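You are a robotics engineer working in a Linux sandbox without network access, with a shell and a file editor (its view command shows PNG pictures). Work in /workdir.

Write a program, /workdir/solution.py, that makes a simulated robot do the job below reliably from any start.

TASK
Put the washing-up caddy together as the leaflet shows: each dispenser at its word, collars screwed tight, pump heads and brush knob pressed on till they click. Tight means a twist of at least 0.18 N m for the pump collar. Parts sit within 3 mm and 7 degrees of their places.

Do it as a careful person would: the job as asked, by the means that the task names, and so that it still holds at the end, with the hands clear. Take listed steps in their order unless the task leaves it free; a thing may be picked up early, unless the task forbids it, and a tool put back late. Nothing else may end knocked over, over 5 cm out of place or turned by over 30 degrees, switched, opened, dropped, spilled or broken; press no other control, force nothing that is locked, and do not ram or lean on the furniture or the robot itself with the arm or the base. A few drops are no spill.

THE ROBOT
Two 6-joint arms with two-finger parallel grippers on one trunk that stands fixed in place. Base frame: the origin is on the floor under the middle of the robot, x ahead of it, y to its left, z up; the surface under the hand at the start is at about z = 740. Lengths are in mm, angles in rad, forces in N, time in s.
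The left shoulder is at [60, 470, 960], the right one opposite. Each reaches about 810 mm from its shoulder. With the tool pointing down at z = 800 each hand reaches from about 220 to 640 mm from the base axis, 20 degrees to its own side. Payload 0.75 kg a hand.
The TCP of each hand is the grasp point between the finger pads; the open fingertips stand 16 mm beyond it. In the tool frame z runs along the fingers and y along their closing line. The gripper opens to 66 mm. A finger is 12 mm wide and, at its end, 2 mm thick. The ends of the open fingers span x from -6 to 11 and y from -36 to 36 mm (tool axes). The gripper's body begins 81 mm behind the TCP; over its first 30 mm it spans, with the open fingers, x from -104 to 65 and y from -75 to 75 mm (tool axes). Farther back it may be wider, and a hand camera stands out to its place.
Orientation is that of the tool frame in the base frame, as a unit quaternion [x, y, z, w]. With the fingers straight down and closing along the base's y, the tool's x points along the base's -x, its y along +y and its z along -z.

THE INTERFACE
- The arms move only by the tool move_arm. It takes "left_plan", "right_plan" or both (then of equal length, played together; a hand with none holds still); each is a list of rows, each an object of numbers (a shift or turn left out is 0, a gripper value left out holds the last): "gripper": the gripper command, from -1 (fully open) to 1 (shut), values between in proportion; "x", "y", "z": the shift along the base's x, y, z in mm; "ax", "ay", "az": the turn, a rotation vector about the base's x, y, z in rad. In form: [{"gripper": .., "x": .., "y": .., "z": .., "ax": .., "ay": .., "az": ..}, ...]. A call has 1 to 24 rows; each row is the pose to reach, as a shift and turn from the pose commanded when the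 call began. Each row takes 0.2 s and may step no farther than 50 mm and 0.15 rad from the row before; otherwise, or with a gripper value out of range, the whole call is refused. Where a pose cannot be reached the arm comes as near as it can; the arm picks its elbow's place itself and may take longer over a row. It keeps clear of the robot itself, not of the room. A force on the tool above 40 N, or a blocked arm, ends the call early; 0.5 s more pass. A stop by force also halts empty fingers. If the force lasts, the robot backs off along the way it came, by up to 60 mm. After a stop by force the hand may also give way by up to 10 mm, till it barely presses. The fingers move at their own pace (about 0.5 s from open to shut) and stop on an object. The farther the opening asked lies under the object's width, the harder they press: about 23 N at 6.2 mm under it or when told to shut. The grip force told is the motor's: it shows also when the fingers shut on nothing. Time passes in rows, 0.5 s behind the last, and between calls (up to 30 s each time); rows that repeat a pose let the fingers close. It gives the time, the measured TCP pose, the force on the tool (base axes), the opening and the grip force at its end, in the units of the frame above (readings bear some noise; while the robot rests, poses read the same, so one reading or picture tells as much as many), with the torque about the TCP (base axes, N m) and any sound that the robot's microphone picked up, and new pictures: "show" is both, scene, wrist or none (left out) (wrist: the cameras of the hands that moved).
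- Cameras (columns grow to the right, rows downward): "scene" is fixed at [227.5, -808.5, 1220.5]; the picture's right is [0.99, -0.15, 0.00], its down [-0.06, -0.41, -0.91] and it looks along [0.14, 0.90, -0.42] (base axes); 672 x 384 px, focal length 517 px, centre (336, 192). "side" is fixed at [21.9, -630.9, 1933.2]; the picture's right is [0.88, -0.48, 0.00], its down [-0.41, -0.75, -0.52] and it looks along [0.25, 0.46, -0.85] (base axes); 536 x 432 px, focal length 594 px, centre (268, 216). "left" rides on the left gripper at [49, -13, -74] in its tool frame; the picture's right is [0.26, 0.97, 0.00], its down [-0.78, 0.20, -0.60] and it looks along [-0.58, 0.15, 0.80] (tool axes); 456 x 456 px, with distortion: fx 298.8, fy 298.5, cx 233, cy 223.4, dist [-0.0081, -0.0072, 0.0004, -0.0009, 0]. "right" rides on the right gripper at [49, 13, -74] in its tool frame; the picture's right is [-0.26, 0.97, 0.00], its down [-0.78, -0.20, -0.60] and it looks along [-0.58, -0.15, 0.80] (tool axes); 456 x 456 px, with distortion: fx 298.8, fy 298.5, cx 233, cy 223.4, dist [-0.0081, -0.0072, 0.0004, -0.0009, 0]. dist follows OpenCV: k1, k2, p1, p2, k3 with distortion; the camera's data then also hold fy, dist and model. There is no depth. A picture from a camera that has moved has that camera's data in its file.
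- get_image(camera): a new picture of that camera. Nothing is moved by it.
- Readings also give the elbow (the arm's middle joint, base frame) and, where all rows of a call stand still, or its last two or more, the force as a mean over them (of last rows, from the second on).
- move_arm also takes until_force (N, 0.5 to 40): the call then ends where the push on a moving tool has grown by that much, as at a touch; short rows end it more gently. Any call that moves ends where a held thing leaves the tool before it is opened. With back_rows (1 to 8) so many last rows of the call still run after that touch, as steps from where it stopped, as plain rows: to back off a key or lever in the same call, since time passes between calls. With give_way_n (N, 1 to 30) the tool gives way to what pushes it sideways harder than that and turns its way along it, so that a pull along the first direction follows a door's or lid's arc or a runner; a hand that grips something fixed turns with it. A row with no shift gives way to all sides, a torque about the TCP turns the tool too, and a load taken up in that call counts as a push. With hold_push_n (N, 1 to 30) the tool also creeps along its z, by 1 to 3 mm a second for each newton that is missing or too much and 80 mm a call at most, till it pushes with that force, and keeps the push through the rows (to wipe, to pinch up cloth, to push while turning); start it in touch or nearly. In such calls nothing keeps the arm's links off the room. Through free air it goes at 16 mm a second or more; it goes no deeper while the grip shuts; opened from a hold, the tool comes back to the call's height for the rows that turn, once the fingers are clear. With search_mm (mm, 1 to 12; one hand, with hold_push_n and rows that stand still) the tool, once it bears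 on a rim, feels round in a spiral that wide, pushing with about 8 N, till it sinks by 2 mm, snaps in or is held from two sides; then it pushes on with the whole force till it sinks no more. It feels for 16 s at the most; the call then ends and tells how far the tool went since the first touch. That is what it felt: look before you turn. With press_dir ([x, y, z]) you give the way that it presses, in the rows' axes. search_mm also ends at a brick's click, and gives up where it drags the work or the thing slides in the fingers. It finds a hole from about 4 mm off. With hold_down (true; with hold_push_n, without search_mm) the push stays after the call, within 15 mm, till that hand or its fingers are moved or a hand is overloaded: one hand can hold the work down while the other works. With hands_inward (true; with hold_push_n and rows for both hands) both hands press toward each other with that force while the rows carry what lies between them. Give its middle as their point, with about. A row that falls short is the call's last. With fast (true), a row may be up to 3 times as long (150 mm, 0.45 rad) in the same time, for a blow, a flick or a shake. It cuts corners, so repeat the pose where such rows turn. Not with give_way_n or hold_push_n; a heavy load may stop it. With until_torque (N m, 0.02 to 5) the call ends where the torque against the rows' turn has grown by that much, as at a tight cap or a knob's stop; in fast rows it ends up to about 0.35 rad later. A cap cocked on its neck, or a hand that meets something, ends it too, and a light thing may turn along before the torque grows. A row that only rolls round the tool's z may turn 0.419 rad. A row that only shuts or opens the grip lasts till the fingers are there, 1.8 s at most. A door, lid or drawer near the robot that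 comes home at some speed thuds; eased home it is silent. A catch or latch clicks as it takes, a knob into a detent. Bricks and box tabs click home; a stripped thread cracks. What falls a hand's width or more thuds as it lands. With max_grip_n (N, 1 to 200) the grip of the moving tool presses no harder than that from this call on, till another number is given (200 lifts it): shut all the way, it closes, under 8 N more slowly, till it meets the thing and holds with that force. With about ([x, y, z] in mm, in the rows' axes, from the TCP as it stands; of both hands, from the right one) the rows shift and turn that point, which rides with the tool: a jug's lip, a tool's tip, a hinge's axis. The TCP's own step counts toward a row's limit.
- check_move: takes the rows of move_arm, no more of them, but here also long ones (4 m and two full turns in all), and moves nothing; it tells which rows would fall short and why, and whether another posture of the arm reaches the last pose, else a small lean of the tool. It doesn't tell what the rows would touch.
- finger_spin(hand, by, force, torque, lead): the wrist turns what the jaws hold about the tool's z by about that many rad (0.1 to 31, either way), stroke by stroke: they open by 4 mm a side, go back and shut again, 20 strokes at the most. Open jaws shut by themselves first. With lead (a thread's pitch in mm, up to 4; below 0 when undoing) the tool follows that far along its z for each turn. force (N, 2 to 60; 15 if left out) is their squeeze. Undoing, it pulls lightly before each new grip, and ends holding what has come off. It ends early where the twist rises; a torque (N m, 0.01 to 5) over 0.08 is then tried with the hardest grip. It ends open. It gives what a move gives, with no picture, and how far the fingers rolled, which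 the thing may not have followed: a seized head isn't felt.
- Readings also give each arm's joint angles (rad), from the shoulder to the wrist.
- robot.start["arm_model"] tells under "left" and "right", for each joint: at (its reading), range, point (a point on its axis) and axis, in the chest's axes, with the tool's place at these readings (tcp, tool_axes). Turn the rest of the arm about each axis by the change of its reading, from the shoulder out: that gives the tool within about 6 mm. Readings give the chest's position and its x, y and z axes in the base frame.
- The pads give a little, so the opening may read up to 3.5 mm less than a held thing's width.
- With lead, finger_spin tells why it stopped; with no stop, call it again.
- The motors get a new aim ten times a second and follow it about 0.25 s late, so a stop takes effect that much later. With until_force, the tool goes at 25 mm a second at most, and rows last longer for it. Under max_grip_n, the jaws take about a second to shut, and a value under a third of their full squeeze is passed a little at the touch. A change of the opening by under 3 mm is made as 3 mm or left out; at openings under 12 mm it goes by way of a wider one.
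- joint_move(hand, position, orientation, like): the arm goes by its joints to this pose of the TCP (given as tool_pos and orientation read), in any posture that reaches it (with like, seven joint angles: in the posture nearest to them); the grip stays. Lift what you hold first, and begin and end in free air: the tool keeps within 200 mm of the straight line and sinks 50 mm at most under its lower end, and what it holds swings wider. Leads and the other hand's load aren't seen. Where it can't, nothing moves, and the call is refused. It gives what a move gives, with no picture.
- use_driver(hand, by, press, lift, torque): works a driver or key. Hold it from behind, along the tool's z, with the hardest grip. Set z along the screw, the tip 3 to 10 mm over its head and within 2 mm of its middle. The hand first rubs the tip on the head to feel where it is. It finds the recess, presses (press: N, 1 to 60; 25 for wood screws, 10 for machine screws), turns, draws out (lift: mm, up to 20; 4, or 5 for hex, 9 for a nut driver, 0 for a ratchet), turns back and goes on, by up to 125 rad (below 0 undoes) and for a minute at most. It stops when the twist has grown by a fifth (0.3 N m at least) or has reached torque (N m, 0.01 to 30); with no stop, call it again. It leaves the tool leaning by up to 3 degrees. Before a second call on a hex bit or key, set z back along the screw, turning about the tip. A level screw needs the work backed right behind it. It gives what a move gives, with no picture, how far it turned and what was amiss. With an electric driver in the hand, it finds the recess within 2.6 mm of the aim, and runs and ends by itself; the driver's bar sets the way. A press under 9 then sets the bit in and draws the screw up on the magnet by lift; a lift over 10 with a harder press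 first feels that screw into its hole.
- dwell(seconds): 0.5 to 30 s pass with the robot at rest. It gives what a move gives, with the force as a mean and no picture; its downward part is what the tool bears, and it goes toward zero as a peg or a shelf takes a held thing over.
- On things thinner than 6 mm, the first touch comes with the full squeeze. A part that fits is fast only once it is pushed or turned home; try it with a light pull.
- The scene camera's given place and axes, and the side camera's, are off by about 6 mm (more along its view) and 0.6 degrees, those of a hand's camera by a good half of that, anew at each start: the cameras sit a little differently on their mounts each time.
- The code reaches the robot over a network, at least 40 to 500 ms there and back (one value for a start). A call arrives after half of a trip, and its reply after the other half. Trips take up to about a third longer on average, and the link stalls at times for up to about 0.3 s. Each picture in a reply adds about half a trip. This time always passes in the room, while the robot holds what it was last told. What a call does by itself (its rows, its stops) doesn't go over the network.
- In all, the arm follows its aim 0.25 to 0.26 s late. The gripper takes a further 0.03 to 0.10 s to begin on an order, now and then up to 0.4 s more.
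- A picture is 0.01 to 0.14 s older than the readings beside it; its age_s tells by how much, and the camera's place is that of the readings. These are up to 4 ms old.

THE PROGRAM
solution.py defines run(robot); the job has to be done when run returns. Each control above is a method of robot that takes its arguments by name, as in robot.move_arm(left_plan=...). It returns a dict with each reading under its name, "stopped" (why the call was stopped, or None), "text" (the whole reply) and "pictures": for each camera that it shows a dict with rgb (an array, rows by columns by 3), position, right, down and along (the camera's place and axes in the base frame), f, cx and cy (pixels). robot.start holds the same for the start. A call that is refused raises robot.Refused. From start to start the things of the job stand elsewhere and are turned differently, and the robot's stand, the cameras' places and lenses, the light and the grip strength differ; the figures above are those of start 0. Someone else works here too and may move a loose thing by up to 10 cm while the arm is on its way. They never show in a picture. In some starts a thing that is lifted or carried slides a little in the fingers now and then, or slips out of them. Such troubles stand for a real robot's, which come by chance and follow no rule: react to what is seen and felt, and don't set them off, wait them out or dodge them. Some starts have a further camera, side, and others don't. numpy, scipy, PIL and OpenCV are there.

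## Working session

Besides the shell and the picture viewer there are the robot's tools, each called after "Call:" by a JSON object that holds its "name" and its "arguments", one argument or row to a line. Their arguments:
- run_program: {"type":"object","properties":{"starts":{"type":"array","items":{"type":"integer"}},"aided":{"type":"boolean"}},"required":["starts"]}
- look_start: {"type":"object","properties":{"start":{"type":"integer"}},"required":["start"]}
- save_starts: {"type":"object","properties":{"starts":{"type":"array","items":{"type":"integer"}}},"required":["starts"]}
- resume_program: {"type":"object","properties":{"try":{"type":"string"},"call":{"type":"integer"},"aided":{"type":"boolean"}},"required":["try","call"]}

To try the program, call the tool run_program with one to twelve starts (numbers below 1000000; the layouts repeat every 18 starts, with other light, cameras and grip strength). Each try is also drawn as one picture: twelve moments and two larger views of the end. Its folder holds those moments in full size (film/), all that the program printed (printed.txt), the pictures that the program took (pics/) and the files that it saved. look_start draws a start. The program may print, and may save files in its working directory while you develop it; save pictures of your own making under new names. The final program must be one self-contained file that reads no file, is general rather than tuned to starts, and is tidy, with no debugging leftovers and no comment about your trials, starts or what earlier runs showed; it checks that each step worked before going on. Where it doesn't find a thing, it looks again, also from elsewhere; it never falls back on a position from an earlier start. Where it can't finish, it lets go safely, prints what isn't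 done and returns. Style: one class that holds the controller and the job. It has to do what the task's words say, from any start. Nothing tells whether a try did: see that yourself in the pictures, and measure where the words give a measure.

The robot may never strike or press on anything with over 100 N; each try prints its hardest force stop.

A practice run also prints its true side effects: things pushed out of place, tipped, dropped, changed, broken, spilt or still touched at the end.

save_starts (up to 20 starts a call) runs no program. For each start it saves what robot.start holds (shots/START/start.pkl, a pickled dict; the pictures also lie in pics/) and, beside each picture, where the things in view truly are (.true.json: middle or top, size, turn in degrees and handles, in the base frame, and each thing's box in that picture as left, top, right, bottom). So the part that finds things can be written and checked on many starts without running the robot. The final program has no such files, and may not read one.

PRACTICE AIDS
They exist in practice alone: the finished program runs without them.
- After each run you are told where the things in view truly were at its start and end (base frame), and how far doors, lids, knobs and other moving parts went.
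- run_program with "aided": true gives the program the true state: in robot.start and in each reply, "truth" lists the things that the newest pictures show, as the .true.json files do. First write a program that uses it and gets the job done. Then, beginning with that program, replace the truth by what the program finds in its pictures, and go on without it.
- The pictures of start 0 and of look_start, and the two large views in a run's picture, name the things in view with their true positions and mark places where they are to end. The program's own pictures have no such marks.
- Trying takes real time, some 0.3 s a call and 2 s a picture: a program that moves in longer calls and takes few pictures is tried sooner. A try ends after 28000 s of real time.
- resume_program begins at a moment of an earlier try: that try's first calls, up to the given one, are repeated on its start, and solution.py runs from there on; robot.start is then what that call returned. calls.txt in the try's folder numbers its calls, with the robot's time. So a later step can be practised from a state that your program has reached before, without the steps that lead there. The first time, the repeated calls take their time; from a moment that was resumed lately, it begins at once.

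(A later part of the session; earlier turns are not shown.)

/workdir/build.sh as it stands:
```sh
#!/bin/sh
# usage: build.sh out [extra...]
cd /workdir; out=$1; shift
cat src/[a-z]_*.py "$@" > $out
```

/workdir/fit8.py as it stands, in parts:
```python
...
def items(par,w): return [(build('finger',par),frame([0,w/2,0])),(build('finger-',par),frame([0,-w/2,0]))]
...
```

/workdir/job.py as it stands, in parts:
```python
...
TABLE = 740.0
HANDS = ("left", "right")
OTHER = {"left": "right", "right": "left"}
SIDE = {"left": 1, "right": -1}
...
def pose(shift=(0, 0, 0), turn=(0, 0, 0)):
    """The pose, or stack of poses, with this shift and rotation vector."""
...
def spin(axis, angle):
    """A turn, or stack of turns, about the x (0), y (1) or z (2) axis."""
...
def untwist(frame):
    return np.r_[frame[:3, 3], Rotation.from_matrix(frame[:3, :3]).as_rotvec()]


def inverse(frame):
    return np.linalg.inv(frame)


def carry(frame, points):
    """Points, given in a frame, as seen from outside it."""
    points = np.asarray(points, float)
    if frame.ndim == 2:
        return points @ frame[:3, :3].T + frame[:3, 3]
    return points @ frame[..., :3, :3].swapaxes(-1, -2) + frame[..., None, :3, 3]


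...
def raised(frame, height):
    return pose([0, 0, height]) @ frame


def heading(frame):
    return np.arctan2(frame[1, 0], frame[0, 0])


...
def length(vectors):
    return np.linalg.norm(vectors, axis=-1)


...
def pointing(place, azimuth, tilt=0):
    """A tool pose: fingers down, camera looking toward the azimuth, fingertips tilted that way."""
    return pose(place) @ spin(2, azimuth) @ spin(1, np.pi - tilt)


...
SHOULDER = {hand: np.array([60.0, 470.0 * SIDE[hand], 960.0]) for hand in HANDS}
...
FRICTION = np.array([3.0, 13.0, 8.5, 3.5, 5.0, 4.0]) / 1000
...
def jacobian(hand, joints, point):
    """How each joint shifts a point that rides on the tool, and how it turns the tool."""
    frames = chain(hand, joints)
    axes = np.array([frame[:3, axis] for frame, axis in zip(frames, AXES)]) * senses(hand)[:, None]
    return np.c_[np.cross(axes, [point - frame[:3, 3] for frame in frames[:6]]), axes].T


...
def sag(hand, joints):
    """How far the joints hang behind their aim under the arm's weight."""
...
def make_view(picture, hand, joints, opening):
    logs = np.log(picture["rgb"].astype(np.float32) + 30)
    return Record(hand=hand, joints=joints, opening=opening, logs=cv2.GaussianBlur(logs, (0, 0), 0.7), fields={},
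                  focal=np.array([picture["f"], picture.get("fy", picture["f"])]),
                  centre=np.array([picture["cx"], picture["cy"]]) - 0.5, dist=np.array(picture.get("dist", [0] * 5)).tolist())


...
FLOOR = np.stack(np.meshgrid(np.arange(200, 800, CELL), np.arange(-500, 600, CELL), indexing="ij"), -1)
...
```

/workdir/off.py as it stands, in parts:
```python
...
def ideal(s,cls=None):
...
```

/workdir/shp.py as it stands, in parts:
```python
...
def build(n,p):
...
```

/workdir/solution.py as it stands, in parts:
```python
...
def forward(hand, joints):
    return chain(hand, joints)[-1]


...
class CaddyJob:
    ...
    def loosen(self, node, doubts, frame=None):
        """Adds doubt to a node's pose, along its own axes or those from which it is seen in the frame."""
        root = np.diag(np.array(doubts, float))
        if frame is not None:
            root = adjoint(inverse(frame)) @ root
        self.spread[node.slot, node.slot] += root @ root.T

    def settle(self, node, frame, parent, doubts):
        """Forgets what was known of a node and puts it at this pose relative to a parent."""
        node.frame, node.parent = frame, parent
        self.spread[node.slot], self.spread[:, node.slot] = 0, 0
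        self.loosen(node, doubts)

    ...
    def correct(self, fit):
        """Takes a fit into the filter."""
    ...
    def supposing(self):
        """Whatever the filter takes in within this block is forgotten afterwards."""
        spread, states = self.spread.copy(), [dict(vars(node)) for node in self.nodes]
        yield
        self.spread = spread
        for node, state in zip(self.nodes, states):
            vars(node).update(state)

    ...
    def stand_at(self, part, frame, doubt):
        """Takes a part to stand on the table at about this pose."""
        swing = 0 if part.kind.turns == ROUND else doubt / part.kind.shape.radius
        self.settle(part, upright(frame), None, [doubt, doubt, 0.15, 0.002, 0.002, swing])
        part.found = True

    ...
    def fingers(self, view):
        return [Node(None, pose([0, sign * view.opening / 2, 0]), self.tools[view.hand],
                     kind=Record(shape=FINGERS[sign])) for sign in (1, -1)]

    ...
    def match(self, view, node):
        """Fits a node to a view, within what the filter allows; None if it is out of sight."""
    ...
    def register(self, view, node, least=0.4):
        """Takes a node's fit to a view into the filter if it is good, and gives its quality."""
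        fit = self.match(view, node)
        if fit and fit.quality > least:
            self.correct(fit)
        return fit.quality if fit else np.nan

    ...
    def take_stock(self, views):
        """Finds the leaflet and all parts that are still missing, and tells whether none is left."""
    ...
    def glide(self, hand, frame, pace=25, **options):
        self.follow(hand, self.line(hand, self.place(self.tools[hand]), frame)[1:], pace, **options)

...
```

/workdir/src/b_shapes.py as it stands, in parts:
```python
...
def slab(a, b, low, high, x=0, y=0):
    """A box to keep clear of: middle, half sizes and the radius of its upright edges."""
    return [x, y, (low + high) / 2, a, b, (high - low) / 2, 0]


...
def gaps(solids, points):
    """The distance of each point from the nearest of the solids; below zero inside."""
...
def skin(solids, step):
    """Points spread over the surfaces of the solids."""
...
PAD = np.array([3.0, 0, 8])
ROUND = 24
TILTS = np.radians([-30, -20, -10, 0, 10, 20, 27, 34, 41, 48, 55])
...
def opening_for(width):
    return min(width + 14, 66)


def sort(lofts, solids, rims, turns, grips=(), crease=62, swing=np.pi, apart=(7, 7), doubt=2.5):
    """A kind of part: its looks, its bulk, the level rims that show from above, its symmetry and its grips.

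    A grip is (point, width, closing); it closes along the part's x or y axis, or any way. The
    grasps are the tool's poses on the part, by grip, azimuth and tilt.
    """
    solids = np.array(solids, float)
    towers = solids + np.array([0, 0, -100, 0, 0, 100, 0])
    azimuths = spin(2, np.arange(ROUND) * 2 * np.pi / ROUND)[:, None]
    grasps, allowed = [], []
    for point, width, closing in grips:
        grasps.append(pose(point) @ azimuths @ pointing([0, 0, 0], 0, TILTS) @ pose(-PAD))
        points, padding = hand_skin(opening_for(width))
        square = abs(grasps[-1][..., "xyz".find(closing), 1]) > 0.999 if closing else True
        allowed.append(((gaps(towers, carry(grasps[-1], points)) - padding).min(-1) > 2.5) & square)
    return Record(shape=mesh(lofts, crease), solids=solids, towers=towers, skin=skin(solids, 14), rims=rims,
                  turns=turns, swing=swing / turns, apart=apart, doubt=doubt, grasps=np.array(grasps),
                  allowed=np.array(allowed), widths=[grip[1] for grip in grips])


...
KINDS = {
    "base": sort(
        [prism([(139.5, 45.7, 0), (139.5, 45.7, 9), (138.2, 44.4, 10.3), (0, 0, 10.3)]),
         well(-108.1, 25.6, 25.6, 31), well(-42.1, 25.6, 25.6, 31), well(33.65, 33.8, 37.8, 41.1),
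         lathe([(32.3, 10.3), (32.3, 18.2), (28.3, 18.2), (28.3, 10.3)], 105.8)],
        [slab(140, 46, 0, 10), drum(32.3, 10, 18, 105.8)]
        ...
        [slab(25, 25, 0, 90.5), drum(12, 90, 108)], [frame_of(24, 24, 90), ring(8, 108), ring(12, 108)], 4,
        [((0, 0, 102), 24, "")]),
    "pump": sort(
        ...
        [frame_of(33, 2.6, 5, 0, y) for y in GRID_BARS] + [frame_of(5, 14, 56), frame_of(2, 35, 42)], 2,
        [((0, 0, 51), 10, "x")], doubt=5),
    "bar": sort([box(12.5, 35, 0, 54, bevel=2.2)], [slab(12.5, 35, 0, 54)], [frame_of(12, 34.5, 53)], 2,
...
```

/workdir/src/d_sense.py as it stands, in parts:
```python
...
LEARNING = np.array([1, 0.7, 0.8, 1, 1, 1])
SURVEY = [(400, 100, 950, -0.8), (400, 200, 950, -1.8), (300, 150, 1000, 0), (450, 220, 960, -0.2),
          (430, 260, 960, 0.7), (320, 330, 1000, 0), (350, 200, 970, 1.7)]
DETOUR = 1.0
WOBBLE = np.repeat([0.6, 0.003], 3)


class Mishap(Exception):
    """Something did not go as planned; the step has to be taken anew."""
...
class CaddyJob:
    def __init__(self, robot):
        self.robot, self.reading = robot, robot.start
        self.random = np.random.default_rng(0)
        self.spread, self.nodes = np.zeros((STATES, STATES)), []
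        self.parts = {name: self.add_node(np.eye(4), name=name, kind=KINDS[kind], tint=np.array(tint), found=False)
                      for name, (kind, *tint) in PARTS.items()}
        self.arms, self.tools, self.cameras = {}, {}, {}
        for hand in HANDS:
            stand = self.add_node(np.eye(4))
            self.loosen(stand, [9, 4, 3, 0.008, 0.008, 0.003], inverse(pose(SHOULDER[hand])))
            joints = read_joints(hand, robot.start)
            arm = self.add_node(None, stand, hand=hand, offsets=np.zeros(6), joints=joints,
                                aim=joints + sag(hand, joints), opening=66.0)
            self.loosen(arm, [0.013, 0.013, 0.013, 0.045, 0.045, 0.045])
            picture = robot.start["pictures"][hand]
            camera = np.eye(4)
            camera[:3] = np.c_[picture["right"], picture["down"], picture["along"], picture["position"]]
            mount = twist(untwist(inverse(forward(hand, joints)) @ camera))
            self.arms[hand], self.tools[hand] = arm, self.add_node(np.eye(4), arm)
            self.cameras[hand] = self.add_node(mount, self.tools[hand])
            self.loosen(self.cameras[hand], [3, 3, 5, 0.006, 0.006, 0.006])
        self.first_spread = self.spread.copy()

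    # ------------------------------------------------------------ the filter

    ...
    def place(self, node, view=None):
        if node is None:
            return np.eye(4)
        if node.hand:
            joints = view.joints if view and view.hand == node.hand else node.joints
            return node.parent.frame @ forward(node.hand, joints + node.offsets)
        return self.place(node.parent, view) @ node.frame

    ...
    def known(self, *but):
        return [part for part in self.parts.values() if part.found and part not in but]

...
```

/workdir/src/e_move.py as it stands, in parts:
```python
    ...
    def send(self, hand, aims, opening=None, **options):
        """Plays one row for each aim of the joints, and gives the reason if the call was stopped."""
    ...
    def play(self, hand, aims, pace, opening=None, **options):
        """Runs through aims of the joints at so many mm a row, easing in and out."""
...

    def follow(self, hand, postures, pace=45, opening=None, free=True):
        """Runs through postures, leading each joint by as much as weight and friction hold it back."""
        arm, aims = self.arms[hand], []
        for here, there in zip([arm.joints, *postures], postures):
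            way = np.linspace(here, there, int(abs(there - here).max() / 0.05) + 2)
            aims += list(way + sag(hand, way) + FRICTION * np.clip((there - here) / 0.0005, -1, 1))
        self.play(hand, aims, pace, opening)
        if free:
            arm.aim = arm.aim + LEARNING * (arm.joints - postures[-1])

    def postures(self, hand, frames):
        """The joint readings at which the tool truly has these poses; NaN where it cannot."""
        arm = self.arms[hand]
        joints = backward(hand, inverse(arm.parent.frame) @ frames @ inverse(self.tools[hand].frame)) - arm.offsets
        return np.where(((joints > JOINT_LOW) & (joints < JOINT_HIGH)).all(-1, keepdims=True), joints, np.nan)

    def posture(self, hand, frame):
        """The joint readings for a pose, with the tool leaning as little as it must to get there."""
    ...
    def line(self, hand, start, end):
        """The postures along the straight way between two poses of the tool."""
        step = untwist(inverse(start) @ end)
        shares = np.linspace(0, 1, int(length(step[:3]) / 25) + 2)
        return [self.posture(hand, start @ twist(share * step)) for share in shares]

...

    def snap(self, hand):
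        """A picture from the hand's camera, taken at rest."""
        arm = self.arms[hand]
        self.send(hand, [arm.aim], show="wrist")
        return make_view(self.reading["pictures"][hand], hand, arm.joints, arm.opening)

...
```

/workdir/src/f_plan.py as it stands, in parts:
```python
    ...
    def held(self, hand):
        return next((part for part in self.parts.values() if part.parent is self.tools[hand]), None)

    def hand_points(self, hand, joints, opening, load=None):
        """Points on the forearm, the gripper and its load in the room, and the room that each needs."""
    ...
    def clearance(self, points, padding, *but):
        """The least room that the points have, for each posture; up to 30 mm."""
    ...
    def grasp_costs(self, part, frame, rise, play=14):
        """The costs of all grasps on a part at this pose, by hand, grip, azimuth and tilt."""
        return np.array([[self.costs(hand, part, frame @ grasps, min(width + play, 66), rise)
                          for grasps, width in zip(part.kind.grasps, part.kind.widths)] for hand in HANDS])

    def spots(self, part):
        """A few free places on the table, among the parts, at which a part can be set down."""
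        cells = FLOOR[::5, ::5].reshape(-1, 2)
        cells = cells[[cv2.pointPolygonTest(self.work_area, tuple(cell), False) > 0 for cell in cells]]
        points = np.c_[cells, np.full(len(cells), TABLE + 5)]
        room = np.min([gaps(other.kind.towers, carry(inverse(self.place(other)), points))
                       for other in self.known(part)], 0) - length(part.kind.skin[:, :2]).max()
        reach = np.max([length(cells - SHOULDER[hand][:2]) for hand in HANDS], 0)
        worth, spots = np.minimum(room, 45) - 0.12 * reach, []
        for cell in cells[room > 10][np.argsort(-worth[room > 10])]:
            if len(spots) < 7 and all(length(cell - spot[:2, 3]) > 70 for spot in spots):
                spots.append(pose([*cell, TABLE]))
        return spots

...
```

```bash
cd /workdir && python - <<'E'
s=open('src/b_shapes.py').read()
s=s.replace('[((0, 0, 102), 24, "")]','[((0, 0, 103.5), 24, ""), ((0, 0, 80), 50, "x"), ((0, 0, 80), 50, "y")]')
s=s.replace('[((0, 0, 51), 10, "x")]','[((0, 0, 51), 10, "x"), ((0, 0, 52), 27.6, "y")]')
s=s.replace(".min(-1) > 2.5) & square)",".min(-1) > 2) & square)")
open('src/b_shapes.py','w').write(s)
s=open('src/e_move.py').read()
a=s.index("    def follow("); b=s.index("    def postures(")
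s=s[:a]+'''    def follow(self, hand, postures, pace=45, opening=None, free=True):
        """Runs through postures, leading each joint by as much as weight and friction hold it back."""
        arm = self.arms[hand]
        aims = [arm.aim]
        for here, there in zip([arm.joints, *postures], postures):
            way = np.linspace(here, there, int(abs(there - here).max() / 0.05) + 2)
            led = way + sag(hand, way) + FRICTION * np.sign(there - here)
            aims += list(np.where(abs(there - here) > 2e-4, led, aims[-1]))
        self.play(hand, aims[1:], pace, opening)
        if free:
            arm.aim = arm.aim + LEARNING * (arm.joints - postures[-1])

'''+s[b:]
a=s.index("    def snap(")
s=s[:a]+'''    def trim(self, hand, frame, point=PAD, enough=0.25):
        """Brings a point of the tool over its place, where possible by the joints with little friction alone."""
        arm = self.arms[hand]
        for _ in range(6):
            here = self.place(self.tools[hand])
            miss = np.r_[carry(frame, point) - carry(here, point), untwist(frame @ inverse(here))[3:]]
            rough = abs(miss[2]) > 2.5 or length(miss[3:]) > 0.025
            if not rough and length(miss[:2]) < enough:
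                break
            slopes = jacobian(hand, arm.joints + arm.offsets, carry(inverse(arm.parent.frame) @ here, point))
            weights = np.array([1, 1, 0.05, 12, 12, 12])
            slopes = slopes * weights[:, None] * (rough | (FRICTION < 0.006))
            step = np.linalg.solve(slopes.T @ slopes + 0.3 * np.eye(6), slopes.T @ (miss * weights))
            self.follow(hand, [self.posture(hand, frame) if rough else arm.joints + step], 15)

    def travel(self, hand, frame, opening=None):
        """Goes up, across and down to a pose, no higher than it must."""
        arm, here, load = self.arms[hand], self.place(self.tools[hand]), self.held(hand)
        if self.busy not in (hand, None):
            self.park(self.busy)
        self.busy = hand
        for height in np.arange(max(here[2, 3], frame[2, 3]), TABLE + 420, 20):
            up = self.line(hand, here, raised(here, height - here[2, 3]))
            down = self.line(hand, raised(frame, height - frame[2, 3]), frame)
            across = np.linspace(up[-1], down[0], int(abs(down[0] - up[-1]).max() / 0.04) + 2)
            points = self.hand_points(hand, across, max(arm.opening, opening or 0), load)
            if self.clearance(*points, load).min() > 17:
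                break
        else:
            raise Mishap("no free way")
        if height > here[2, 3] + 1:
            self.follow(hand, up[1:])
        self.follow(hand, down, opening=opening)

    def grip(self, hand, opening):
        self.send(hand, [self.arms[hand].aim], opening)

    def relax(self, hand):
        """Lets the arm rest where it is, pushing on nothing."""
        arm = self.arms[hand]
        self.play(hand, [arm.joints + sag(hand, arm.joints)], 25)

    def park(self, hand):
        self.travel(hand, pointing([290, 470 * SIDE[hand], 1030], 0))
        self.busy = None

    def snap(self, hand):
        """A picture from the hand's camera, taken at rest."""
        arm = self.arms[hand]
        self.send(hand, [arm.aim], show="wrist")
        return make_view(self.reading["pictures"][hand], hand, arm.joints, arm.opening)

    def tour(self, shift):
        """Pictures of the whole work place from both hands, those toward the middle first."""
        views = {}
        for hand in HANDS:
            self.park(OTHER[hand])
            for index, (x, y, z, azimuth) in enumerate(SURVEY):
                frame = pointing(np.add([x, y * SIDE[hand], z], shift), azimuth * SIDE[hand])
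                self.follow(hand, [self.posture(hand, frame)], opening=66)
                views[index, hand] = self.snap(hand)
        self.park(HANDS[-1])
        return [views[key] for key in sorted(views)]
'''
open('src/e_move.py','w').write(s)
s=open('src/d_sense.py').read()
s=s.replace("        self.first_spread = self.spread.copy()\n","        self.first_spread = self.spread.copy()\n        self.busy = self.work_area = None\n")
open('src/d_sense.py','w').write(s)

s=open('src/f_plan.py').read()
a=s.index("    def spots(")
s=s[:a]+'''    def room_at(self, part, cells, keep_free):
        """How much room a part would have round it at these places on the table."""
        points = np.c_[cells, np.full(len(cells), TABLE + 5)]
        things = [(other.kind.towers, self.place(other)) for other in self.known(part)] + keep_free
        room = np.min([gaps(solids, carry(inverse(frame), points)) for solids, frame in things], 0)
        return room - length(part.kind.skin[:, :2]).max()

    def spots(self, part, keep_free):
        """A few free places on the table, among the parts, at which a part can be set down."""
        cells = FLOOR[::5, ::5].reshape(-1, 2)
        cells = cells[[cv2.pointPolygonTest(self.work_area, tuple(cell), False) > 0 for cell in cells]]
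        room = self.room_at(part, cells, keep_free)
        reach = np.sort([length(cells - SHOULDER[hand][:2]) for hand in HANDS], 0)
        worth, spots = np.minimum(room, 40) - 0.3 * np.maximum(reach[0], 540) - 0.05 * np.maximum(reach[1], 600), []
        for cell in cells[room > 10][np.argsort(-worth[room > 10])]:
            if len(spots) < 8 and all(length(cell - spot[:2, 3]) > 70 for spot in spots):
                spots.append(pose([*cell, TABLE]))
        return spots

    def plan(self, part, goal, depth, keep_free=()):
        """The hand and the grasp to take a part with, and where to set it down if it is not to go to its goal yet."""
        kind = part.kind
        barred = np.where(kind.allowed, 0, np.inf)
        here = self.grasp_costs(part, self.place(part), 25 + self.depth_of(part)) + barred
        there = self.grasp_costs(part, goal, depth + 25, 8)
        there = self.either_way(kind, there) + barred
        best, spot = here + there, None
        least = np.inf if keep_free else best.min()
        if least > DETOUR + there.min() + 0.3 and kind is not KINDS["pump"]:
            for frame in self.spots(part, list(keep_free)):
                between = self.grasp_costs(part, frame, 25)
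                for k in range(ROUND):
                    first, second = here + np.roll(between, -k, 2), there + np.roll(between, -k, 2)
                    cost = first.min() + min(second.min(), 20) + DETOUR + length((frame - part.frame)[:2, 3]) / 1000
                    if cost < least:
                        least, best, spot = cost, first, frame @ spin(2, k * 2 * np.pi / ROUND)
        if least == np.inf:
            raise Mishap("no way to take the " + part.name)
        side, grip, azimuth, tilt = np.unravel_index(best.argmin(), best.shape)
        return Record(cost=least, hand=HANDS[side], grasp=kind.grasps[grip, azimuth, tilt], width=kind.widths[grip],
                      spot=spot, tilt=TILTS[tilt])

    @staticmethod
    def either_way(kind, costs):
        """The least costs over all the turns of a part that look alike."""
        return np.min([np.roll(costs, -k, 2) for k in range(0, ROUND, ROUND // kind.turns)], 0)

    def depth_of(self, part):
        """How far a part has to be lifted to come free."""
        return 65 if part.kind is KINDS["pump"] else 0

    def choose_site(self):
        """Where the base is best worked on, and the parts that stand in the way there."""
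        base = self.parts["base"]
        yaw = np.sign(heading(base.frame)) * np.pi / 2
        sites = []
        for x in range(390, 441, 10):
            for y in (-15, 0, 15):
                site = pose([x, y, TABLE], [0, 0, yaw])
                blocking = [part for part in self.known(base)
                            if gaps(SITE, carry(inverse(site) @ self.place(part), part.kind.skin)).min() < 0]
                fixed = sum(not part.kind.widths for part in blocking)
                sites.append((100 * fixed + len(blocking) + x / 30 + abs(y) / 50, site, blocking))
        return min(sites, key=lambda site: site[0])[1:]
'''
open('src/f_plan.py','w').write(s)
s=open('src/d_sense.py').read()
s=s.replace("DETOUR = 1.0\n","DETOUR = 1.0\nSITE = np.array([slab(152, 60, 0, 50)])\n")
open('src/d_sense.py','w').write(s)
E
cat > t6.py <<'E'
from off import *
from multiprocessing import Pool
STEPS=[('DISH dispenser','base',(-108.1,0,10),21),('HANDS dispenser','base',(-42.1,0,10),21),('first pump','DISH dispenser',(0,0,108),100),('second pump','HANDS dispenser',(0,0,108),100),
('first collar','DISH dispenser',(0,0,98),47),('second collar','HANDS dispenser',(0,0,98),47),('first head','base',(-108.1,0,137),10),('second head','base',(-42.1,0,137),10),('grid','base',(33.65,0,10),31),('pumice','base',(14.6,0,15.6),36),('soap','base',(52.7,0,15.6),36),('dish','base',(105.8,0,10),8),('brush','base',(105.8,0,16.7),18),('knob','base',(105.8,0,51.5),13)]
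def one(s):
    J=ideal(s); t0=time.time(); base=J.parts['base']
    site,bl=J.choose_site(); out=f'{s:2d} site {site[:2,3]} clear:'
    for p in bl:
        n,par,xyz,d=next(t for t in STEPS if t[0]==p.name)
        try:
            P=J.plan(p,site@pose([xyz[0] if par=='base' else -75,0,xyz[2]]),d,[(SITE,site)]); p.frame=P.spot; out+=f' {n.split()[-1][:3]}:{P.hand[0]}{np.degrees(P.tilt):.0f}({P.cost:.1f})'
        except Mishap: out+=' '+n+' FAIL'
    out+='\n   '
    for n,par,xyz,d in [('base',None,0,0)]+STEPS:
        p=J.parts[n]
        if not p.found: out+=' '+n[:2]+'?'; continue
        goal=J.place(J.parts[par])@pose(xyz) if par else site
        try:
            P=J.plan(p,goal,d); out+=f' {n.split()[-1][:3]}:{P.hand[0]}{np.degrees(P.tilt):.0f}'
            if P.spot is not None:
                p.frame=P.spot; Q=J.plan(p,goal,d); out+=f'>{Q.hand[0]}{np.degrees(Q.tilt):.0f}'+('!' if Q.spot is not None else '')
            out+=f'({P.cost:.1f})'
        except Mishap: out+=' '+n+' FAIL'
        p.frame=goal
    return out+f' {time.time()-t0:.0f}s'
for o in Pool(2).imap(one,range(18)): print(o,flush=True)
E
export OMP_NUM_THREADS=1 OPENBLAS_NUM_THREADS=1; python t6.py
```

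```text
 0 site [440.  15.] clear: col:r10(3.9)
    bas:r20(1.7) dis:l0(0.1) dis:l10(0.3) pum:r48(2.9) pum:r34(1.6) col:l20(1.5) col:l20(1.6) hea:l0(1.1) hea:r0>l10(3.2) gri:l10>r10(3.4) pum:l0>l41(5.4) soa:r-10(2.3) dis:r0(1.7) bru:r0(1.1) kno:r27(2.1) 19s
 1 site [430.   0.] clear:
    bas:l10(1.4) dis:l0(0.2) dis:l10(0.4) pum:r41(2.5) pum:r34(1.4) col:l0(1.0) col:l-10(1.5) hea:l10(1.0) hea:l20(1.5) gri:l10>l55(6.1) pum:l-20>l41(6.2) soa:r-20(3.7) dis:r0(1.6) bru:r0(0.9) knob FAIL 24s
 2 site [390.  15.] clear: soa:l-20(2.8) pum:l27(4.3) col:r20(4.5) col:l20(4.6)
    bas:l10(1.2) dis:l27(1.3) dis:l20(0.6) pum:r10(0.3) pum:r20(0.5) col:r0(0.9) col:r20(1.9) hea:r-10(1.7) hea:r0(3.7) gri:l10(1.0) pumice FAIL soa:l-10(2.1) dis:l20(2.6) bru:r0>l34(5.0) kno:l10(1.1) 25s
 3 site [430. -15.] clear: hea:r0(3.9) col:l10(3.2)
    bas:r10(0.6) dis:l10(0.3) dis:l20(0.9) pum:r41(2.1) pum:r27(1.1) col:l20(1.7) col:l20(1.5) hea:r0>l20(3.3) hea:r20(1.8) gri:l20>r10(3.0) pumice FAIL soa:r10(2.6) dis:r0(1.6) bru:r0(0.9) kno:r20(0.9) 18s
 4 site [390. -15.] clear: hea:r0(3.2) col:l10(3.8) col:r20(4.8)
    bas:r20(1.2) dis:l0(0.1) dis:l10(0.3) pum:r34(1.7) pum:r20(0.9) col:l0(0.9) col:r20(1.6) hea:r0>r-30(4.2) hea:r20(1.5) gri:l55(5.7) pum:l10>l41(6.1) soa:r10(4.6) dis:r0(1.4) bru:r0(0.8) kno:r10(0.4) 25s
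 5 site [390.   0.] clear: dis:l0(2.7)
    bas:r10(0.7) dis:l34(1.6) dis:l20(0.7) pum:r10(0.2) pum:r10(0.4) col:r10(1.2) col:r20(1.6) hea:r0(0.8) hea:r-10(1.3) gri:l10(0.7) pum:l41(6.1) soa:r27(4.3) dis:r-10>l20(4.5) bru:r-10>l10(3.3) kno:r27(1.9) 26s
 6 site [390.   0.] clear: hea:r0(4.7) col:r0(4.1)
    bas:r10(0.6) dis:l0(0.1) dis:l10(0.2) pum:r41(2.0) pum:r27(0.9) col:l10(1.4) col:r20(1.7) hea:r34(3.0) hea:r-20(1.8) grid FAIL pum:l41(4.3) soa:l41>l-20(8.0) dis:r27(3.6) bru:r0(0.9) kno:r10(0.9) 24s
 7 site [410.   0.] clear: dis:r0(2.2) hea:l-20(7.5) hea:l-30(8.3)
    bas:r20(1.0) dis:l10(0.2) dis:l10(0.3) pum:r41(2.1) pum:r27(1.1) col:l10(1.1) col:l20(1.5) hea:l10(1.1) hea:l27(3.3) gri:l10>r10(2.4) pum:l41(4.5) soa:r-10(2.1) dis:r0(1.5) bru:r0(0.8) kno:r27(1.8) 20s
 8 site [390.   0.] clear: hea:l27(4.7) col:l10(4.2) col:l20(5.1)
    bas:r20(1.3) dis:l0(0.1) dis:l10(0.2) pum:r41(2.1) pum:r27(1.0) col:l0(0.8) col:l10(1.1) hea:l0(0.7) hea:r20(4.1) gri:l10>l55(5.7) pum:l41(4.3) soap FAIL dis:r0(1.5) bru:r0(0.8) kno:r27(2.2) 20s
 9 site [430.   0.] clear: dis:r0(1.7) col:l0(2.9)
    bas:r20(1.5) dis:l0(0.2) dis:l27(1.0) pum:r41(2.5) pum:r34(1.4) col:l10(1.1) col:l10(1.2) hea:l10(2.4) hea:l20(1.4) gri:l0>r10(2.6) pum:l0>l41(5.6) soa:r41(5.1) dis:r0(1.6) bru:r0(0.9) kno:l48(5.6) 21s
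10 site [390.   0.] clear: dis:r-10(4.1) hea:l20(5.4) hea:l0(3.4)
    bas:l20(1.3) dis:l34(1.6) dis:l20(0.7) pum:r10(0.2) pum:r10(0.5) col:l34(3.2) col:l20(1.7) hea:l34(2.4) hea:l20(1.5) gri:l10(0.8) pum:l41(4.1) soap FAIL dish FAIL bru:r27(4.3) kno:r48(5.2) 21s
11 site [390.   0.] clear: dis:r41(5.8) hea:r0(3.3) col:l10(3.9) col:l10(4.6)
    bas:r10(0.6) dis:r34(1.6) dis:l10(0.4) pum:r41(2.1) pum:r27(1.0) col:l0(0.9) col:l10(1.3) hea:r34(3.0) hea:r20(1.6) gri:l48(6.4) pum:l41(4.4) soap FAIL dis:r0(1.6) bru:r0(0.8) kno:r27(1.5) 28s
12 site [420. -15.] clear: col:l10(3.5)
    bas:l20(1.3) dis:l41(2.3) dis:l27(1.2) pum:r10(0.4) pum:r27(0.9) col:r27(2.5) col:r10(1.5) hea:r0(0.8) hea:r10(1.0) gri:l10(1.7) pum:l41(4.1) soa:r0>l10(3.9) dis:r0>l10(3.9) bru:r10>l0(2.8) knob FAIL 20s
13 site [400.   0.] clear: hea:l27(5.1) col:l10(3.3)
    bas:r20(1.4) dis:l0(0.1) dis:l20(0.7) pum:r41(2.1) pum:r27(1.0) col:l-20(2.0) col:r20(1.8) hea:l10(1.8) hea:l-10(1.3) gri:l55(4.7) pum:l41(4.3) soa:r-10(2.1) dis:r0(1.5) bru:r0(0.8) kno:l41(4.0) 16s
14 site [390.   0.] clear: dis:r-10(2.8) hea:l10(2.8)
    bas:l10(2.2) dis:l0(0.1) dis:l10(0.3) pum:r41(2.0) pum:r27(1.0) col:l10(1.1) col:l10(1.1) hea:l-10(1.1) hea:r20(2.0) gri:l0>l55(5.4) pum:l41(5.8) soap FAIL dis:r0(1.5) bru:r0(0.8) knob FAIL 18s
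15 site [410.  15.] clear: hea:r-10(5.9)
    bas:r20(1.3) dis:l20(0.8) dis:l10(0.2) pum:r41(2.6) pum:r34(1.4) col:l-20(1.6) col:l10(1.6) hea:r0>r41(6.0) hea:r20>r27(5.3) gri:l55(4.1) pumice FAIL soa:r10(2.3) dis:r0(1.5) bru:r0(0.9) kno:r27(2.2) 16s
16 site [390.   0.] clear: hea:r10(5.3) hea:l-30(5.5) col:l0(2.9) col:l10(4.2)
    bas:r20(1.1) dis:l27(1.5) dis:l10(0.2) pum:r41(2.0) pum:r27(1.0) col:l-20(1.5) col:l0(1.2) hea:r34(3.1) hea:l0(1.1) gri:l55(4.3) pum:l41(4.6) soa:r41(4.8) dis:r0(1.5) bru:r0(0.8) kno:r-30(2.2) 17s
17 site [420.   0.] clear: bru:r0(1.7)
    bas:l10(0.9) dis:l10(0.2) dis:l10(0.4) pum:r41(2.2) pum:r27(1.3) col:l0(0.9) col:l10(1.1) hea:l20(1.3) hea:l20(1.6) gri:l0>l55(5.6) pumice FAIL soa:r-10(2.1) dis:r0(1.6) bru:r0(0.8) kno:l34(2.8) 17s
```

```bash
cd /workdir && cat > src/g_handle.py <<'E'

    # ------------------------------------------------------------ looking closely

    def stir(self, part, amount):
        """Allows for a part having shifted by about so many mm, in the ways that are open to it."""
        radius = max(part.kind.shape.radius, 30)
        swing = 0 if part.kind.turns == ROUND else 1 / radius
        if part.parent is None:
            self.loosen(part, amount * np.array([1, 1, 0.02, 0, 0, swing]))
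        elif part.parent in self.tools.values():
            self.loosen(part, amount * np.array([1, 0.3, 1, 0.008, 0.025, 0.015]), pose(-PAD) @ part.frame)
        else:
            self.loosen(part, amount * np.array([1, 1, 1, 0.3 / radius, 0.3 / radius, swing]))

    def recognise(self, view, part, amounts=(0.2, 2, 6)):
        """Takes in a part that may have shifted, and tells whether it was seen; None if it is out of sight."""
        trials = []
        for amount in amounts:
            with self.supposing():
                self.stir(part, amount)
                fit = self.match(view, part)
            if fit:
                trials.append((fit.quality - 0.04 * len(trials), amount, fit))
                if fit.quality > 0.62:
                    break
        if not trials:
            return None
        _, amount, fit = max(trials, key=lambda trial: trial[0])
        self.note("  see", part.name, [round(t[2].quality, 2) for t in trials], fit.count, fit.motion * [1, 1, 1, 57, 57, 57])
        if fit.quality > 0.35:
            self.stir(part, amount)
            self.correct(fit)
        return fit.quality > 0.35

    def look(self, hand, *parts):
        """Takes a picture to place the hand's load and these parts anew."""
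        view, load = self.snap(hand), self.held(hand)
        if not load:
            self.register(view, self.fingers(view), 0.6)
        for part in [load] * bool(load) + list(parts):
            if self.recognise(view, part) is False:
                raise Mishap(f"the {part.name} is not where it was")
        for other in self.known(load, self.parts["leaflet"], *parts):
            if other.parent is None:
                self.stir(other, 0.2)
                self.register(view, other, 0.5)

    # ------------------------------------------------------------ handling

    def pass_to(self, part, parent):
        """Lets a part ride on another parent from now on."""
        self.settle(part, inverse(self.place(parent)) @ self.place(part), parent, [0.5, 0.5, 0.5, 0.008, 0.008, 0.008])

    def pick(self, part, plan):
        """Takes a part up, after two looks from above."""
        hand, tool = plan.hand, self.tools[plan.hand]
        opening, depth = opening_for(plan.width), part.kind.skin[:, 2].max() - plan.grasp[2, 3] + 16

        def above(height):
            return raised(self.place(part) @ plan.grasp, height)

        self.stir(part, 1.5)
        self.travel(hand, above(depth + 45), opening)
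        self.look(hand, part)
        self.glide(hand, above(depth + 5))
        self.look(hand, part)
        self.trim(hand, above(depth + 5), enough=0.7)
        self.glide(hand, above(0), 12)
        self.trim(hand, above(0), enough=0.7)
        self.note("  grasp miss", untwist(inverse(above(0)) @ self.place(tool)) * [1, 1, 1, 57, 57, 57])
        self.grip(hand, 0)
        self.note("  width", self.arms[hand].opening, plan.width, self.reading[hand + "_grip_force"])
        if not -4.5 < self.arms[hand].opening - plan.width < 3:
            raise Mishap(f"the {part.name} is not between the fingers")
        lift = 25 + self.depth_of(part)
        self.pass_to(part, tool)
        part.frame = pose([0, -(part.frame @ plan.grasp)[1, 3], 0]) @ part.frame
        self.stir(part, 1)
        self.glide(hand, raised(self.place(tool), lift), 15)

    def let_go(self, hand, parent, width, play=8):
        """Opens the fingers and draws the hand up, clear of what it held."""
        part, tool = self.held(hand), self.tools[hand]
        self.grip(hand, min(width + play, 66))
        self.pass_to(part, parent)
        top = carry(self.place(part), part.kind.skin)[:, 2].max()
        self.glide(hand, raised(self.place(tool), top + 25 - self.place(tool)[2, 3]), 15)

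    def easiest(self, hand, goal, depth):
        """Of the turns of the load that look alike, the one that the arm gives it best at this goal."""
        part = self.held(hand)
        turns = spin(2, np.arange(0, 2 * np.pi, 2 * np.pi / part.kind.turns))
        costs = self.costs(hand, part, goal @ turns @ inverse(part.frame), self.arms[hand].opening + 6, depth + 20)
        self.note("  easiest", costs.min())
        if costs.min() == np.inf:
            raise Mishap(f"the {part.name} can't be put there with this grasp")
        return turns[costs.argmin()]

    def set_down(self, hand, spot, width):
        """Stands the load on the table."""
        part = self.held(hand)
        self.look(hand)
        self.travel(hand, raised(spot, 20) @ inverse(part.frame))
        self.look(hand)
        self.trim(hand, raised(spot, 20) @ inverse(part.frame), enough=2)
        self.glide(hand, raised(spot, -2) @ inverse(part.frame), 8, free=False)
        self.note("  down", untwist(inverse(spot) @ self.place(part)) * [1, 1, 1, 57, 57, 57])
        self.let_go(hand, None, width, 14)
        self.stand_at(part, part.frame, 2)
        self.look(hand, part)

    def line_up(self, hand, host, seat, height, first=True):
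        """Brings the load over its seat on the host, with looks from nearer and nearer."""
        part = self.held(hand)

        def above(gap):
            return raised(self.place(host) @ seat, height + gap) @ inverse(part.frame)

        hosts = [host] if host.parent is None else [host.parent, host]
        if first:
            self.travel(hand, above(30))
            self.look(hand, *hosts)
        self.glide(hand, above(5), 12)
        for _ in range(3):
            self.look(hand, *hosts)
            tip = carry(part.frame, [0, 0, part.kind.skin[:, 2].min()])
            miss = length((carry(above(5), tip) - carry(self.place(self.tools[hand]), tip))[:2])
            self.note("  off", untwist(inverse(raised(self.place(host) @ seat, height + 5)) @ self.place(part)) * [1, 1, 1, 57, 57, 57], round(miss, 2))
            self.trim(hand, above(5), tip)
            if miss < 1.5:
                break

    def offset(self, part, host, seat):
        """How far a part is from its seat."""
        return untwist(inverse(self.place(host) @ seat) @ self.place(part))
E
cat > dev.py <<'E'


import pickle, time, traceback, os, sys, zlib, base64
np.set_printoptions(suppress=True, linewidth=220, precision=2)
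LOG = open("log.txt", "a", buffering=1)
DEG = np.array([1, 1, 1, 57.3, 57.3, 57.3])
def log(*w): print(*w, file=LOG)
class Proxy:
    def __init__(s, robot, n=0):
        s.robot, s.start, s.Refused, s.calls, s.n = robot, robot.start, robot.Refused, [], n
        s.keep('start', {}, robot.start)
    def keep(s, name, kw, r):
        d = dict(r); d['call'] = (name, kw); d['wall'] = time.time(); d['cpu'] = time.process_time(); d['n'] = s.n
        d['pictures'] = {c: {k: v for k, v in p.items() if k != 'rgb'} for c, p in (r.get('pictures') or {}).items()}
        s.calls.append(d)
        extra = [l for l in r.get('text', '').split('\n') if not l.startswith(('left', 'right', 'chest', 'clock'))]
        if extra and name != 'start' or r.get('stopped'): log('  !!', s.n, name, r.get('stopped'), extra)
    def __getattr__(s, name):
        def call(**kw):
            r = getattr(s.robot, name)(**kw); s.n += 1; s.keep(name, kw, r); return r
        return call
def dump_state(J):
    nodes = []
    for n in J.nodes:
        d = {k: v for k, v in vars(n).items() if k not in ('kind', 'parent', 'slot', 'tint')}
        d['parent'] = J.nodes.index(n.parent) if n.parent else None
        nodes.append(d)
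    rest = {k: v for k, v in vars(J).items() if k in ('busy', 'work_area', 'spread', 'done', 'memo')}
    return zlib.compress(pickle.dumps((nodes, rest, getattr(J.robot, 'n', 0))))
def load_state(J, blob):
    nodes, rest, n = pickle.loads(zlib.decompress(blob))
    for node, d in zip(J.nodes, nodes):
        vars(node).update(d); node.parent = J.nodes[d['parent']] if d['parent'] is not None else None
    vars(J).update(rest)
    return n
class DevJob(CaddyJob):
    def note(self, *w): log(*w)
    def snap(self, hand):
        v = CaddyJob.snap(self, hand)
        os.makedirs('st', exist_ok=True); open(f'st/{self.robot.n}.pkl', 'wb').write(dump_state(self))
        log(f' snap {self.robot.n} {hand}')
        return v
    def send(self, hand, aims, opening=None, **options):
        r = CaddyJob.send(self, hand, aims, opening, **options)
        self.robot.calls[-1]['aim'] = np.array(aims[-1]); self.robot.calls[-1]['hand'] = hand
        return r
    def follow(self, hand, postures, pace=45, opening=None, free=True):
        q0 = self.arms[hand].joints
        CaddyJob.follow(self, hand, postures, pace, opening, free)
        q = self.arms[hand].joints
        self.robot.calls[-1]['follow'] = (q0, postures[-1], q, free)
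        if VERBOSE: log(f'   f{self.robot.n} step', np.round(1000 * (postures[-1] - q0)).astype(int), 'err', np.round(1000 * (q - postures[-1]), 1), (forward(hand, q) - forward(hand, postures[-1]))[:3, 3])
    def checkpoint(self, name):
        os.makedirs('ck', exist_ok=True); open(f'ck/{self.robot.n}.pkl', 'wb').write(dump_state(self))
        log(f'== {name} call {self.robot.n} t={self.reading["clock"]} cpu={time.process_time():.0f}')
VERBOSE = False
RESUME = None
def begin(robot):
    P = Proxy(robot)
    if RESUME:
        first = pickle.loads(zlib.decompress(base64.b64decode(RESUME[1])))
        P.start = first
        J = DevJob(P); P.n = load_state(J, base64.b64decode(RESUME[0])); J.reading = robot.start
    else:
        J = DevJob(P)
    return J
def run(robot):
    J = begin(robot)
    try:
        experiment(J)
    except Exception:
        log(traceback.format_exc()); print(traceback.format_exc()[-600:])
    pickle.dump(J.robot.calls, open('log.pkl', 'wb'))
E
cat > res.py <<'E'
# usage: python res.py RUN CALL extra.py  -> solution.py that resumes there
import sys,os,pickle,zlib,base64,glob
run,call,extra=sys.argv[1:4]
f=[p for d in('ck','st') for p in glob.glob(f'runs/{run}/{d}/{call}.pkl')][0]
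s=run.split('start')[1]
first=next(L for L in (pickle.load(open(p,'rb'))[0] for p in sorted(glob.glob(f'runs/*_start{s}/log.pkl'),reverse=True)) if L['clock']<0.5)
first={k:v for k,v in first.items() if k!='truth'}
first['pictures']={c:{k:v for k,v in p.items() if k!='rgb'} for c,p in first['pictures'].items()}
open('_resume.py','w').write(f"RESUME = ({base64.b64encode(open(f,'rb').read())!r}, {base64.b64encode(zlib.compress(pickle.dumps(first)))!r})\n")
os.system(f'./build.sh solution.py dev.py _resume.py {extra}')
E
cat > x2.py <<'E'
VERBOSE = True
def experiment(J):
    assert J.take_stock(J.tour(np.array([0, 50, 0])))
    J.checkpoint('survey')
    base = J.parts['base']
    site, blocking = J.choose_site(); log(site[:2, 3], [p.name for p in blocking])
    for p in blocking:
        P = J.plan(p, site @ pose([0, 0, 100]), 20, [(SITE, site)]); log(p.name, P.hand, P.tilt, P.spot[:2, 3])
        J.pick(p, P); J.set_down(P.hand, P.spot, P.width)
        J.checkpoint('cleared')
    P = J.plan(base, site, 0); log(P)
    J.pick(base, P); J.set_down(P.hand, site, P.width)
    J.checkpoint('base')
    for n, x in (('DISH dispenser', -108.1), ('HANDS dispenser', -42.1)):
        p = J.parts[n]; seat = pose([x, 0, 10.3])
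        P = J.plan(p, J.place(base) @ seat, 21); log(n, P.hand, P.tilt, P.width, P.spot)
        J.pick(p, P); J.look(P.hand)
        seat = seat @ J.easiest(P.hand, J.place(base) @ seat, 21)
        J.line_up(P.hand, base, seat, 21)
        J.glide(P.hand, raised(J.place(base) @ seat, -2) @ inverse(p.frame), 8, free=False)
        log('seated', J.offset(p, base, seat) * DEG)
        J.let_go(P.hand, base, P.width)
        J.stir(p, 1); J.look(P.hand, base, p); log('after', J.offset(p, base, seat) * DEG)
        J.checkpoint(n)
E
./build.sh solution.py dev.py x2.py && python -c "
import ast;ast.parse(open('solution.py').read())" && grep -n "def park" -A3 solution.py
```

```text
1027:    def park(self, hand):
1028-        self.travel(hand, pointing([290, 470 * SIDE[hand], 1030], 0))
1029-        self.busy = None
1030-
```

Call:
{"name": "run_program", "arguments": {
  "starts": [0],
  "aided": true
}}

```text
start 0: the program ran to its end; ended at 129 s after 51 calls; force stops 1, the hardest at 40 N; side effects: none; picture: runs/012_start0/film.png
truly, at the start (base frame, mm): caddy base middle [502.0, 9.0, 760.0], turned -86.0 degrees; dish soap dispenser middle [417.0, 367.0, 794.0], turned -117.0 degrees; soap pump middle [520.0, -213.0, 819.0], turned -97.0 degrees; hand soap dispenser middle [321.0, 163.0, 794.0], turned -7.0 degrees; soap pump middle [580.0, -220.0, 819.0], turned -97.0 degrees; drain grid middle [622.0, 303.0, 768.0], turned 131.0 degrees; pumice block middle [385.0, 247.0, 767.0], turned 45.0 degrees; laundry soap bar middle [422.0, -279.0, 767.0], turned 87.0 degrees; brush dish middle [384.0, -178.0, 752.0], turned -21.0 degrees; brush head middle [311.0, -288.0, 764.0], turned -139.0 degrees; pump collar middle [409.0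, -14.0, 748.0], turned -70.0 degrees; pump head middle [309.0, 3.0, 750.0], turned 125.0 degrees; pump collar middle [355.0, 88.0, 748.0], turned -33.0 degrees; pump head middle [358.0, -108.0, 750.0], turned -72.0 degrees; brush knob middle [604.0, -117.0, 756.0], turned 68.0 degrees; pump block middle [550.0, -217.0, 776.0], turned -97.0 degrees
truly, at the end (base frame, mm): caddy base middle [502.0, 9.0, 760.0], turned -86.0 degrees; dish soap dispenser middle [417.0, 367.0, 794.0], turned -117.0 degrees; soap pump middle [520.0, -213.0, 819.0], turned -97.0 degrees; hand soap dispenser middle [321.0, 163.0, 794.0], turned -7.0 degrees; soap pump middle [580.0, -220.0, 819.0], turned -97.0 degrees; drain grid middle [622.0, 303.0, 768.0], turned 131.0 degrees; pumice block middle [385.0, 247.0, 767.0], turned 45.0 degrees; laundry soap bar middle [422.0, -279.0, 767.0], turned 87.0 degrees; brush dish middle [384.0, -178.0, 752.0], turned -21.0 degrees; brush head middle [311.0, -288.0, 764.0], turned -139.0 degrees; pump collar middle [409.0, -14.0, 748.0], turned -70.0 degrees; pump head middle [309.0, 3.0, 750.0], turned 125.0 degrees; pump collar middle [355.0, 88.0, 748.0], turned -33.0 degrees; pump head middle [358.0, -108.0, 750.0], turned -72.0 degrees; brush knob middle [604.0, -117.0, 756.0], turned 68.0 degrees; pump block middle [550.0, -217.0, 776.0], turned -97.0 degrees
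^^^^^^^^^^^^^^^^^^^^^^^^^^^^^^^^^^^^
  File "solution.py", line 1345, in follow
    CaddyJob.follow(self, hand, postures, pace, opening, free)
    ~~~~~~~~~~~~~~~^^^^^^^^^^^^^^^^^^^^^^^^^^^^^^^^^^^^^^^^^^^
  File "solution.py", line 956, in follow
    self.play(hand, aims[1:], pace, opening)
    ~~~~~~~~~^^^^^^^^^^^^^^^^^^^^^^^^^^^^^^^
  File "solution.py", line 946, in play
    raise Mishap(self.reading["stopped"])
<run_path>.Mishap: stopped in row 3 (right hand): the force on the tool passed its limit at 40 N (the readings are from after the stop); the commanded pose is now the measured one
```

```bash
cd /workdir && cut -c1-170 runs/012_start0/log.txt | grep -v "^  File\|^    [a-zA-Z~^]" | tail -62
```

```text
   f13 step [ -93 -451  397   35   40 -796] err [-19.6   1.7 -27.1  33.8  30.2 -19.7] [ 0.75 -1.55  7.58]
 snap 14 left
   f15 step [ 337  310 -213  -36 -102 2036] err [ 14.1  47.  -44.4 -37.5  53.2  18.7] [ 3.31  0.12 -4.23]
 snap 16 left
   f17 step [   0  -40 -167    1  206   -8] err [  3.3  17.3 -14.9   6.5   9.6   6.2] [ 0.55 -3.61 -2.02]
   f18 step [ -667  -505   509    30   -72 -2367] err [-27.5  38.8 -51.1  35.3  59.9 -23.8] [ 2.54 -0.65  6.45]
   f19 step [  922  1149 -1196   -44    53   125] err [ -3.5   7.3  43.   -5.2 -22.1  -1. ] [ -0.62  -5.44 -16.78]
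 snap 20 right
   f21 step [ -131  -309   470     4  -188 -1134] err [-20.   27.5 -37.9  51.8  43.2 -26.3] [ 0.22  1.38 -1.43]
 snap 22 right
   f23 step [ 260 -145   49  -52   63 2067] err [ 18.1  66.3 -89.3 -46.9 119.3   8.1] [ 0.7  -1.46 -2.01]
 snap 24 right
   f25 step [-357  137  -95   46 -138 -549] err [ -6.1  24.8 -28.4  35.2  -1.1  -1.2] [ 3.07  7.34 -3.69]
 snap 26 right
   f27 step [ -37 -168  257  -37  -83  858] err [ 12.7  11.2 -17.1 -35.4  23.7  13.1] [ 0.53 -1.11  0.1 ]
 snap 28 right
   f29 step [   6 -461  477   36  -34 -695] err [-11.2  -4.1 -28.8  35.1  26.3 -16.4] [-0.22  3.86  9.91]
 snap 30 right
   f31 step [ 215  379 -353  -35  -19 1920] err [  7.9  41.8 -40.8 -36.6  50.7  12.2] [ 3.47 -1.85 -5.94]
 snap 32 right
   f33 step [   0  -25 -184    0  209   -8] err [  0.1  24.5 -30.6   3.9  20.5   1.6] [ 1.86  3.32 -1.62]
   f34 step [ -843  -738   836    33  -163 -2542] err [-22.8  39.1 -63.5  32.2  81.9 -16.6] [ 0.92  1.17 10.18]
base [(np.float64(0.46), array([500.,   7.])), (np.float64(0.45), array([503.,   5.])), (np.float64(0.3), array([512.,  64.])), (np.float64(0.19), array([491., 154.]))]
leaflet [(np.float64(0.54), array([665., -30.])), (np.float64(0.26), array([647., 183.]))]
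pump block [(np.float64(0.47), array([ 547., -223.])), (np.float64(0.15), array([236., 444.]))]
DISH dispenser [(np.float64(0.5), array([420., 365.])), (np.float64(0.1), array([322., 163.]))]
HANDS dispenser [(np.float64(0.55), array([322., 163.])), (np.float64(0.12), array([ 620., -146.]))]
soap [(np.float64(0.69), array([ 418., -284.])), (np.float64(0.09), array([386., 246.]))]
brush [(np.float64(0.59), array([ 307., -293.])), (np.float64(0.16), array([ 380., -180.]))]
knob [(np.float64(0.53), array([ 602., -122.])), (np.float64(0.07), array([541., 554.]))]
grid [(np.float64(0.55), array([622., 299.])), (np.float64(0.09), array([532., 460.]))]
dish [(np.float64(0.62), array([ 381., -183.])), (np.float64(0.02), array([497., 539.]))]
pumice [(np.float64(0.62), array([386., 246.])), (np.float64(0.18), array([368., 230.]))]
first head [(np.float64(0.59), array([ 368., -108.])), (np.float64(0.59), array([298.,  -7.]))]
second head [(np.float64(0.59), array([298.,  -7.])), (np.float64(0.24), array([343., 530.]))]
first collar [(np.float64(0.46), array([355.,  86.])), (np.float64(0.44), array([408., -18.]))]
second collar [(np.float64(0.44), array([408., -18.])), (np.float64(0.19), array([344., 528.]))]
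== survey call 34 t=71.8 cpu=36
[440.   0.] ['second collar']
second collar right 0.17453292519943295 [300. -70.]
   f35 step [ 934 1208 -898  -24 -545  150] err [-1.6 30.8 15.4 -6.2 -7.7 -8.2] [ -3.49  -7.72 -22.11]
 snap 36 right
  see second collar [np.float64(0.52), np.float64(0.54), np.float64(0.56)] 109 [ 2.06  1.25  2.02 -0.04 -0.1   0.02]
   f37 step [  0  41 -20   7 -62   6] err [ 0.3  7.   7.5 -3.8 -3.7  7. ] [-1.54 -2.7  -6.19]
 snap 38 right
  see second collar [np.float64(0.54), np.float64(0.48), np.float64(0.48)] 133 [ 0.35 -0.09  1.34  0.01 -0.18 -0.02]
   f39 step [ -1 -10  -7   5   6  -9] err [-0.9  9.9 -0.6  0.8  0.5  3.7] [-0.75 -1.64 -5.54]
   f40 step [  1 -10   1  -1  -1  -4] err [-1.2  5.3  4.6 -2.7 -6.4 -4.6] [ 0.12 -1.7  -4.26]
   f41 step [ 1 -5 -4  3  6  5] err [-1.2  4.  -9.3  5.1  6.3  0.5] [0.56 0.92 0.35]
   f42 step [ 1  0  0 -5  5 -1] err [ 0.9 -1.2 -7.2 -2.8  9.9  1.7] [0.29 0.52 2.51]
   f43 step [ -1  -3  18   2 -22  -1] err [  0.6  -1.3  13.1   2.9 -10.7  -8.4] [-1.84 -1.04 -2.85]
   f44 step [  0   1 -12  -3  10   8] err [ 0.  -1.  -3.4 -5.2  3.  10.3] [1.07 0.04 1.5 ]
   f45 step [  0  35   5   4 -38  -9] err [ -1.5 -13.   11.    7.5  -5.7 -14.2] [-0.19  0.22  4.4 ]
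   f46 step [  2  13 -10  -8   5  14] err [ 2.5 -8.  -1.4 -6.1  8.1 -6.7] [-0.09  0.7   4.73]
   f47 step [-2  8  2  6 -8  7] err [  0.2 -11.1   6.2   1.2  -2.1  -4.8] [0.11 0.64 4.59]
   f48 step [ 0 11 -6 -1  2  5] err [ 0.  -7.1 -2.3  1.6  8.2 -1.3] [0.17 0.65 4.54]
   f49 step [ 0  7  3 -2 -8  1] err [  1.  -10.8   6.3  -1.4  -3.3  -2.7] [0.16 0.79 4.44]
   f50 step [-1 11 -6  1  3  3] err [ 1.1 -8.9  2.  -1.2  1.7 -2.2] [0.15 0.89 4.48]
  !! 51 move_arm stopped in row 3 (right hand): the force on the tool passed its limit at 40 N (the readings are from after the stop); the commanded pose is now the measu
Traceback (most recent call last):
<run_path>.Mishap: stopped in row 3 (right hand): the force on the tool passed its limit at 40 N (the readings are from after the stop); the commanded pose is now the mea
```

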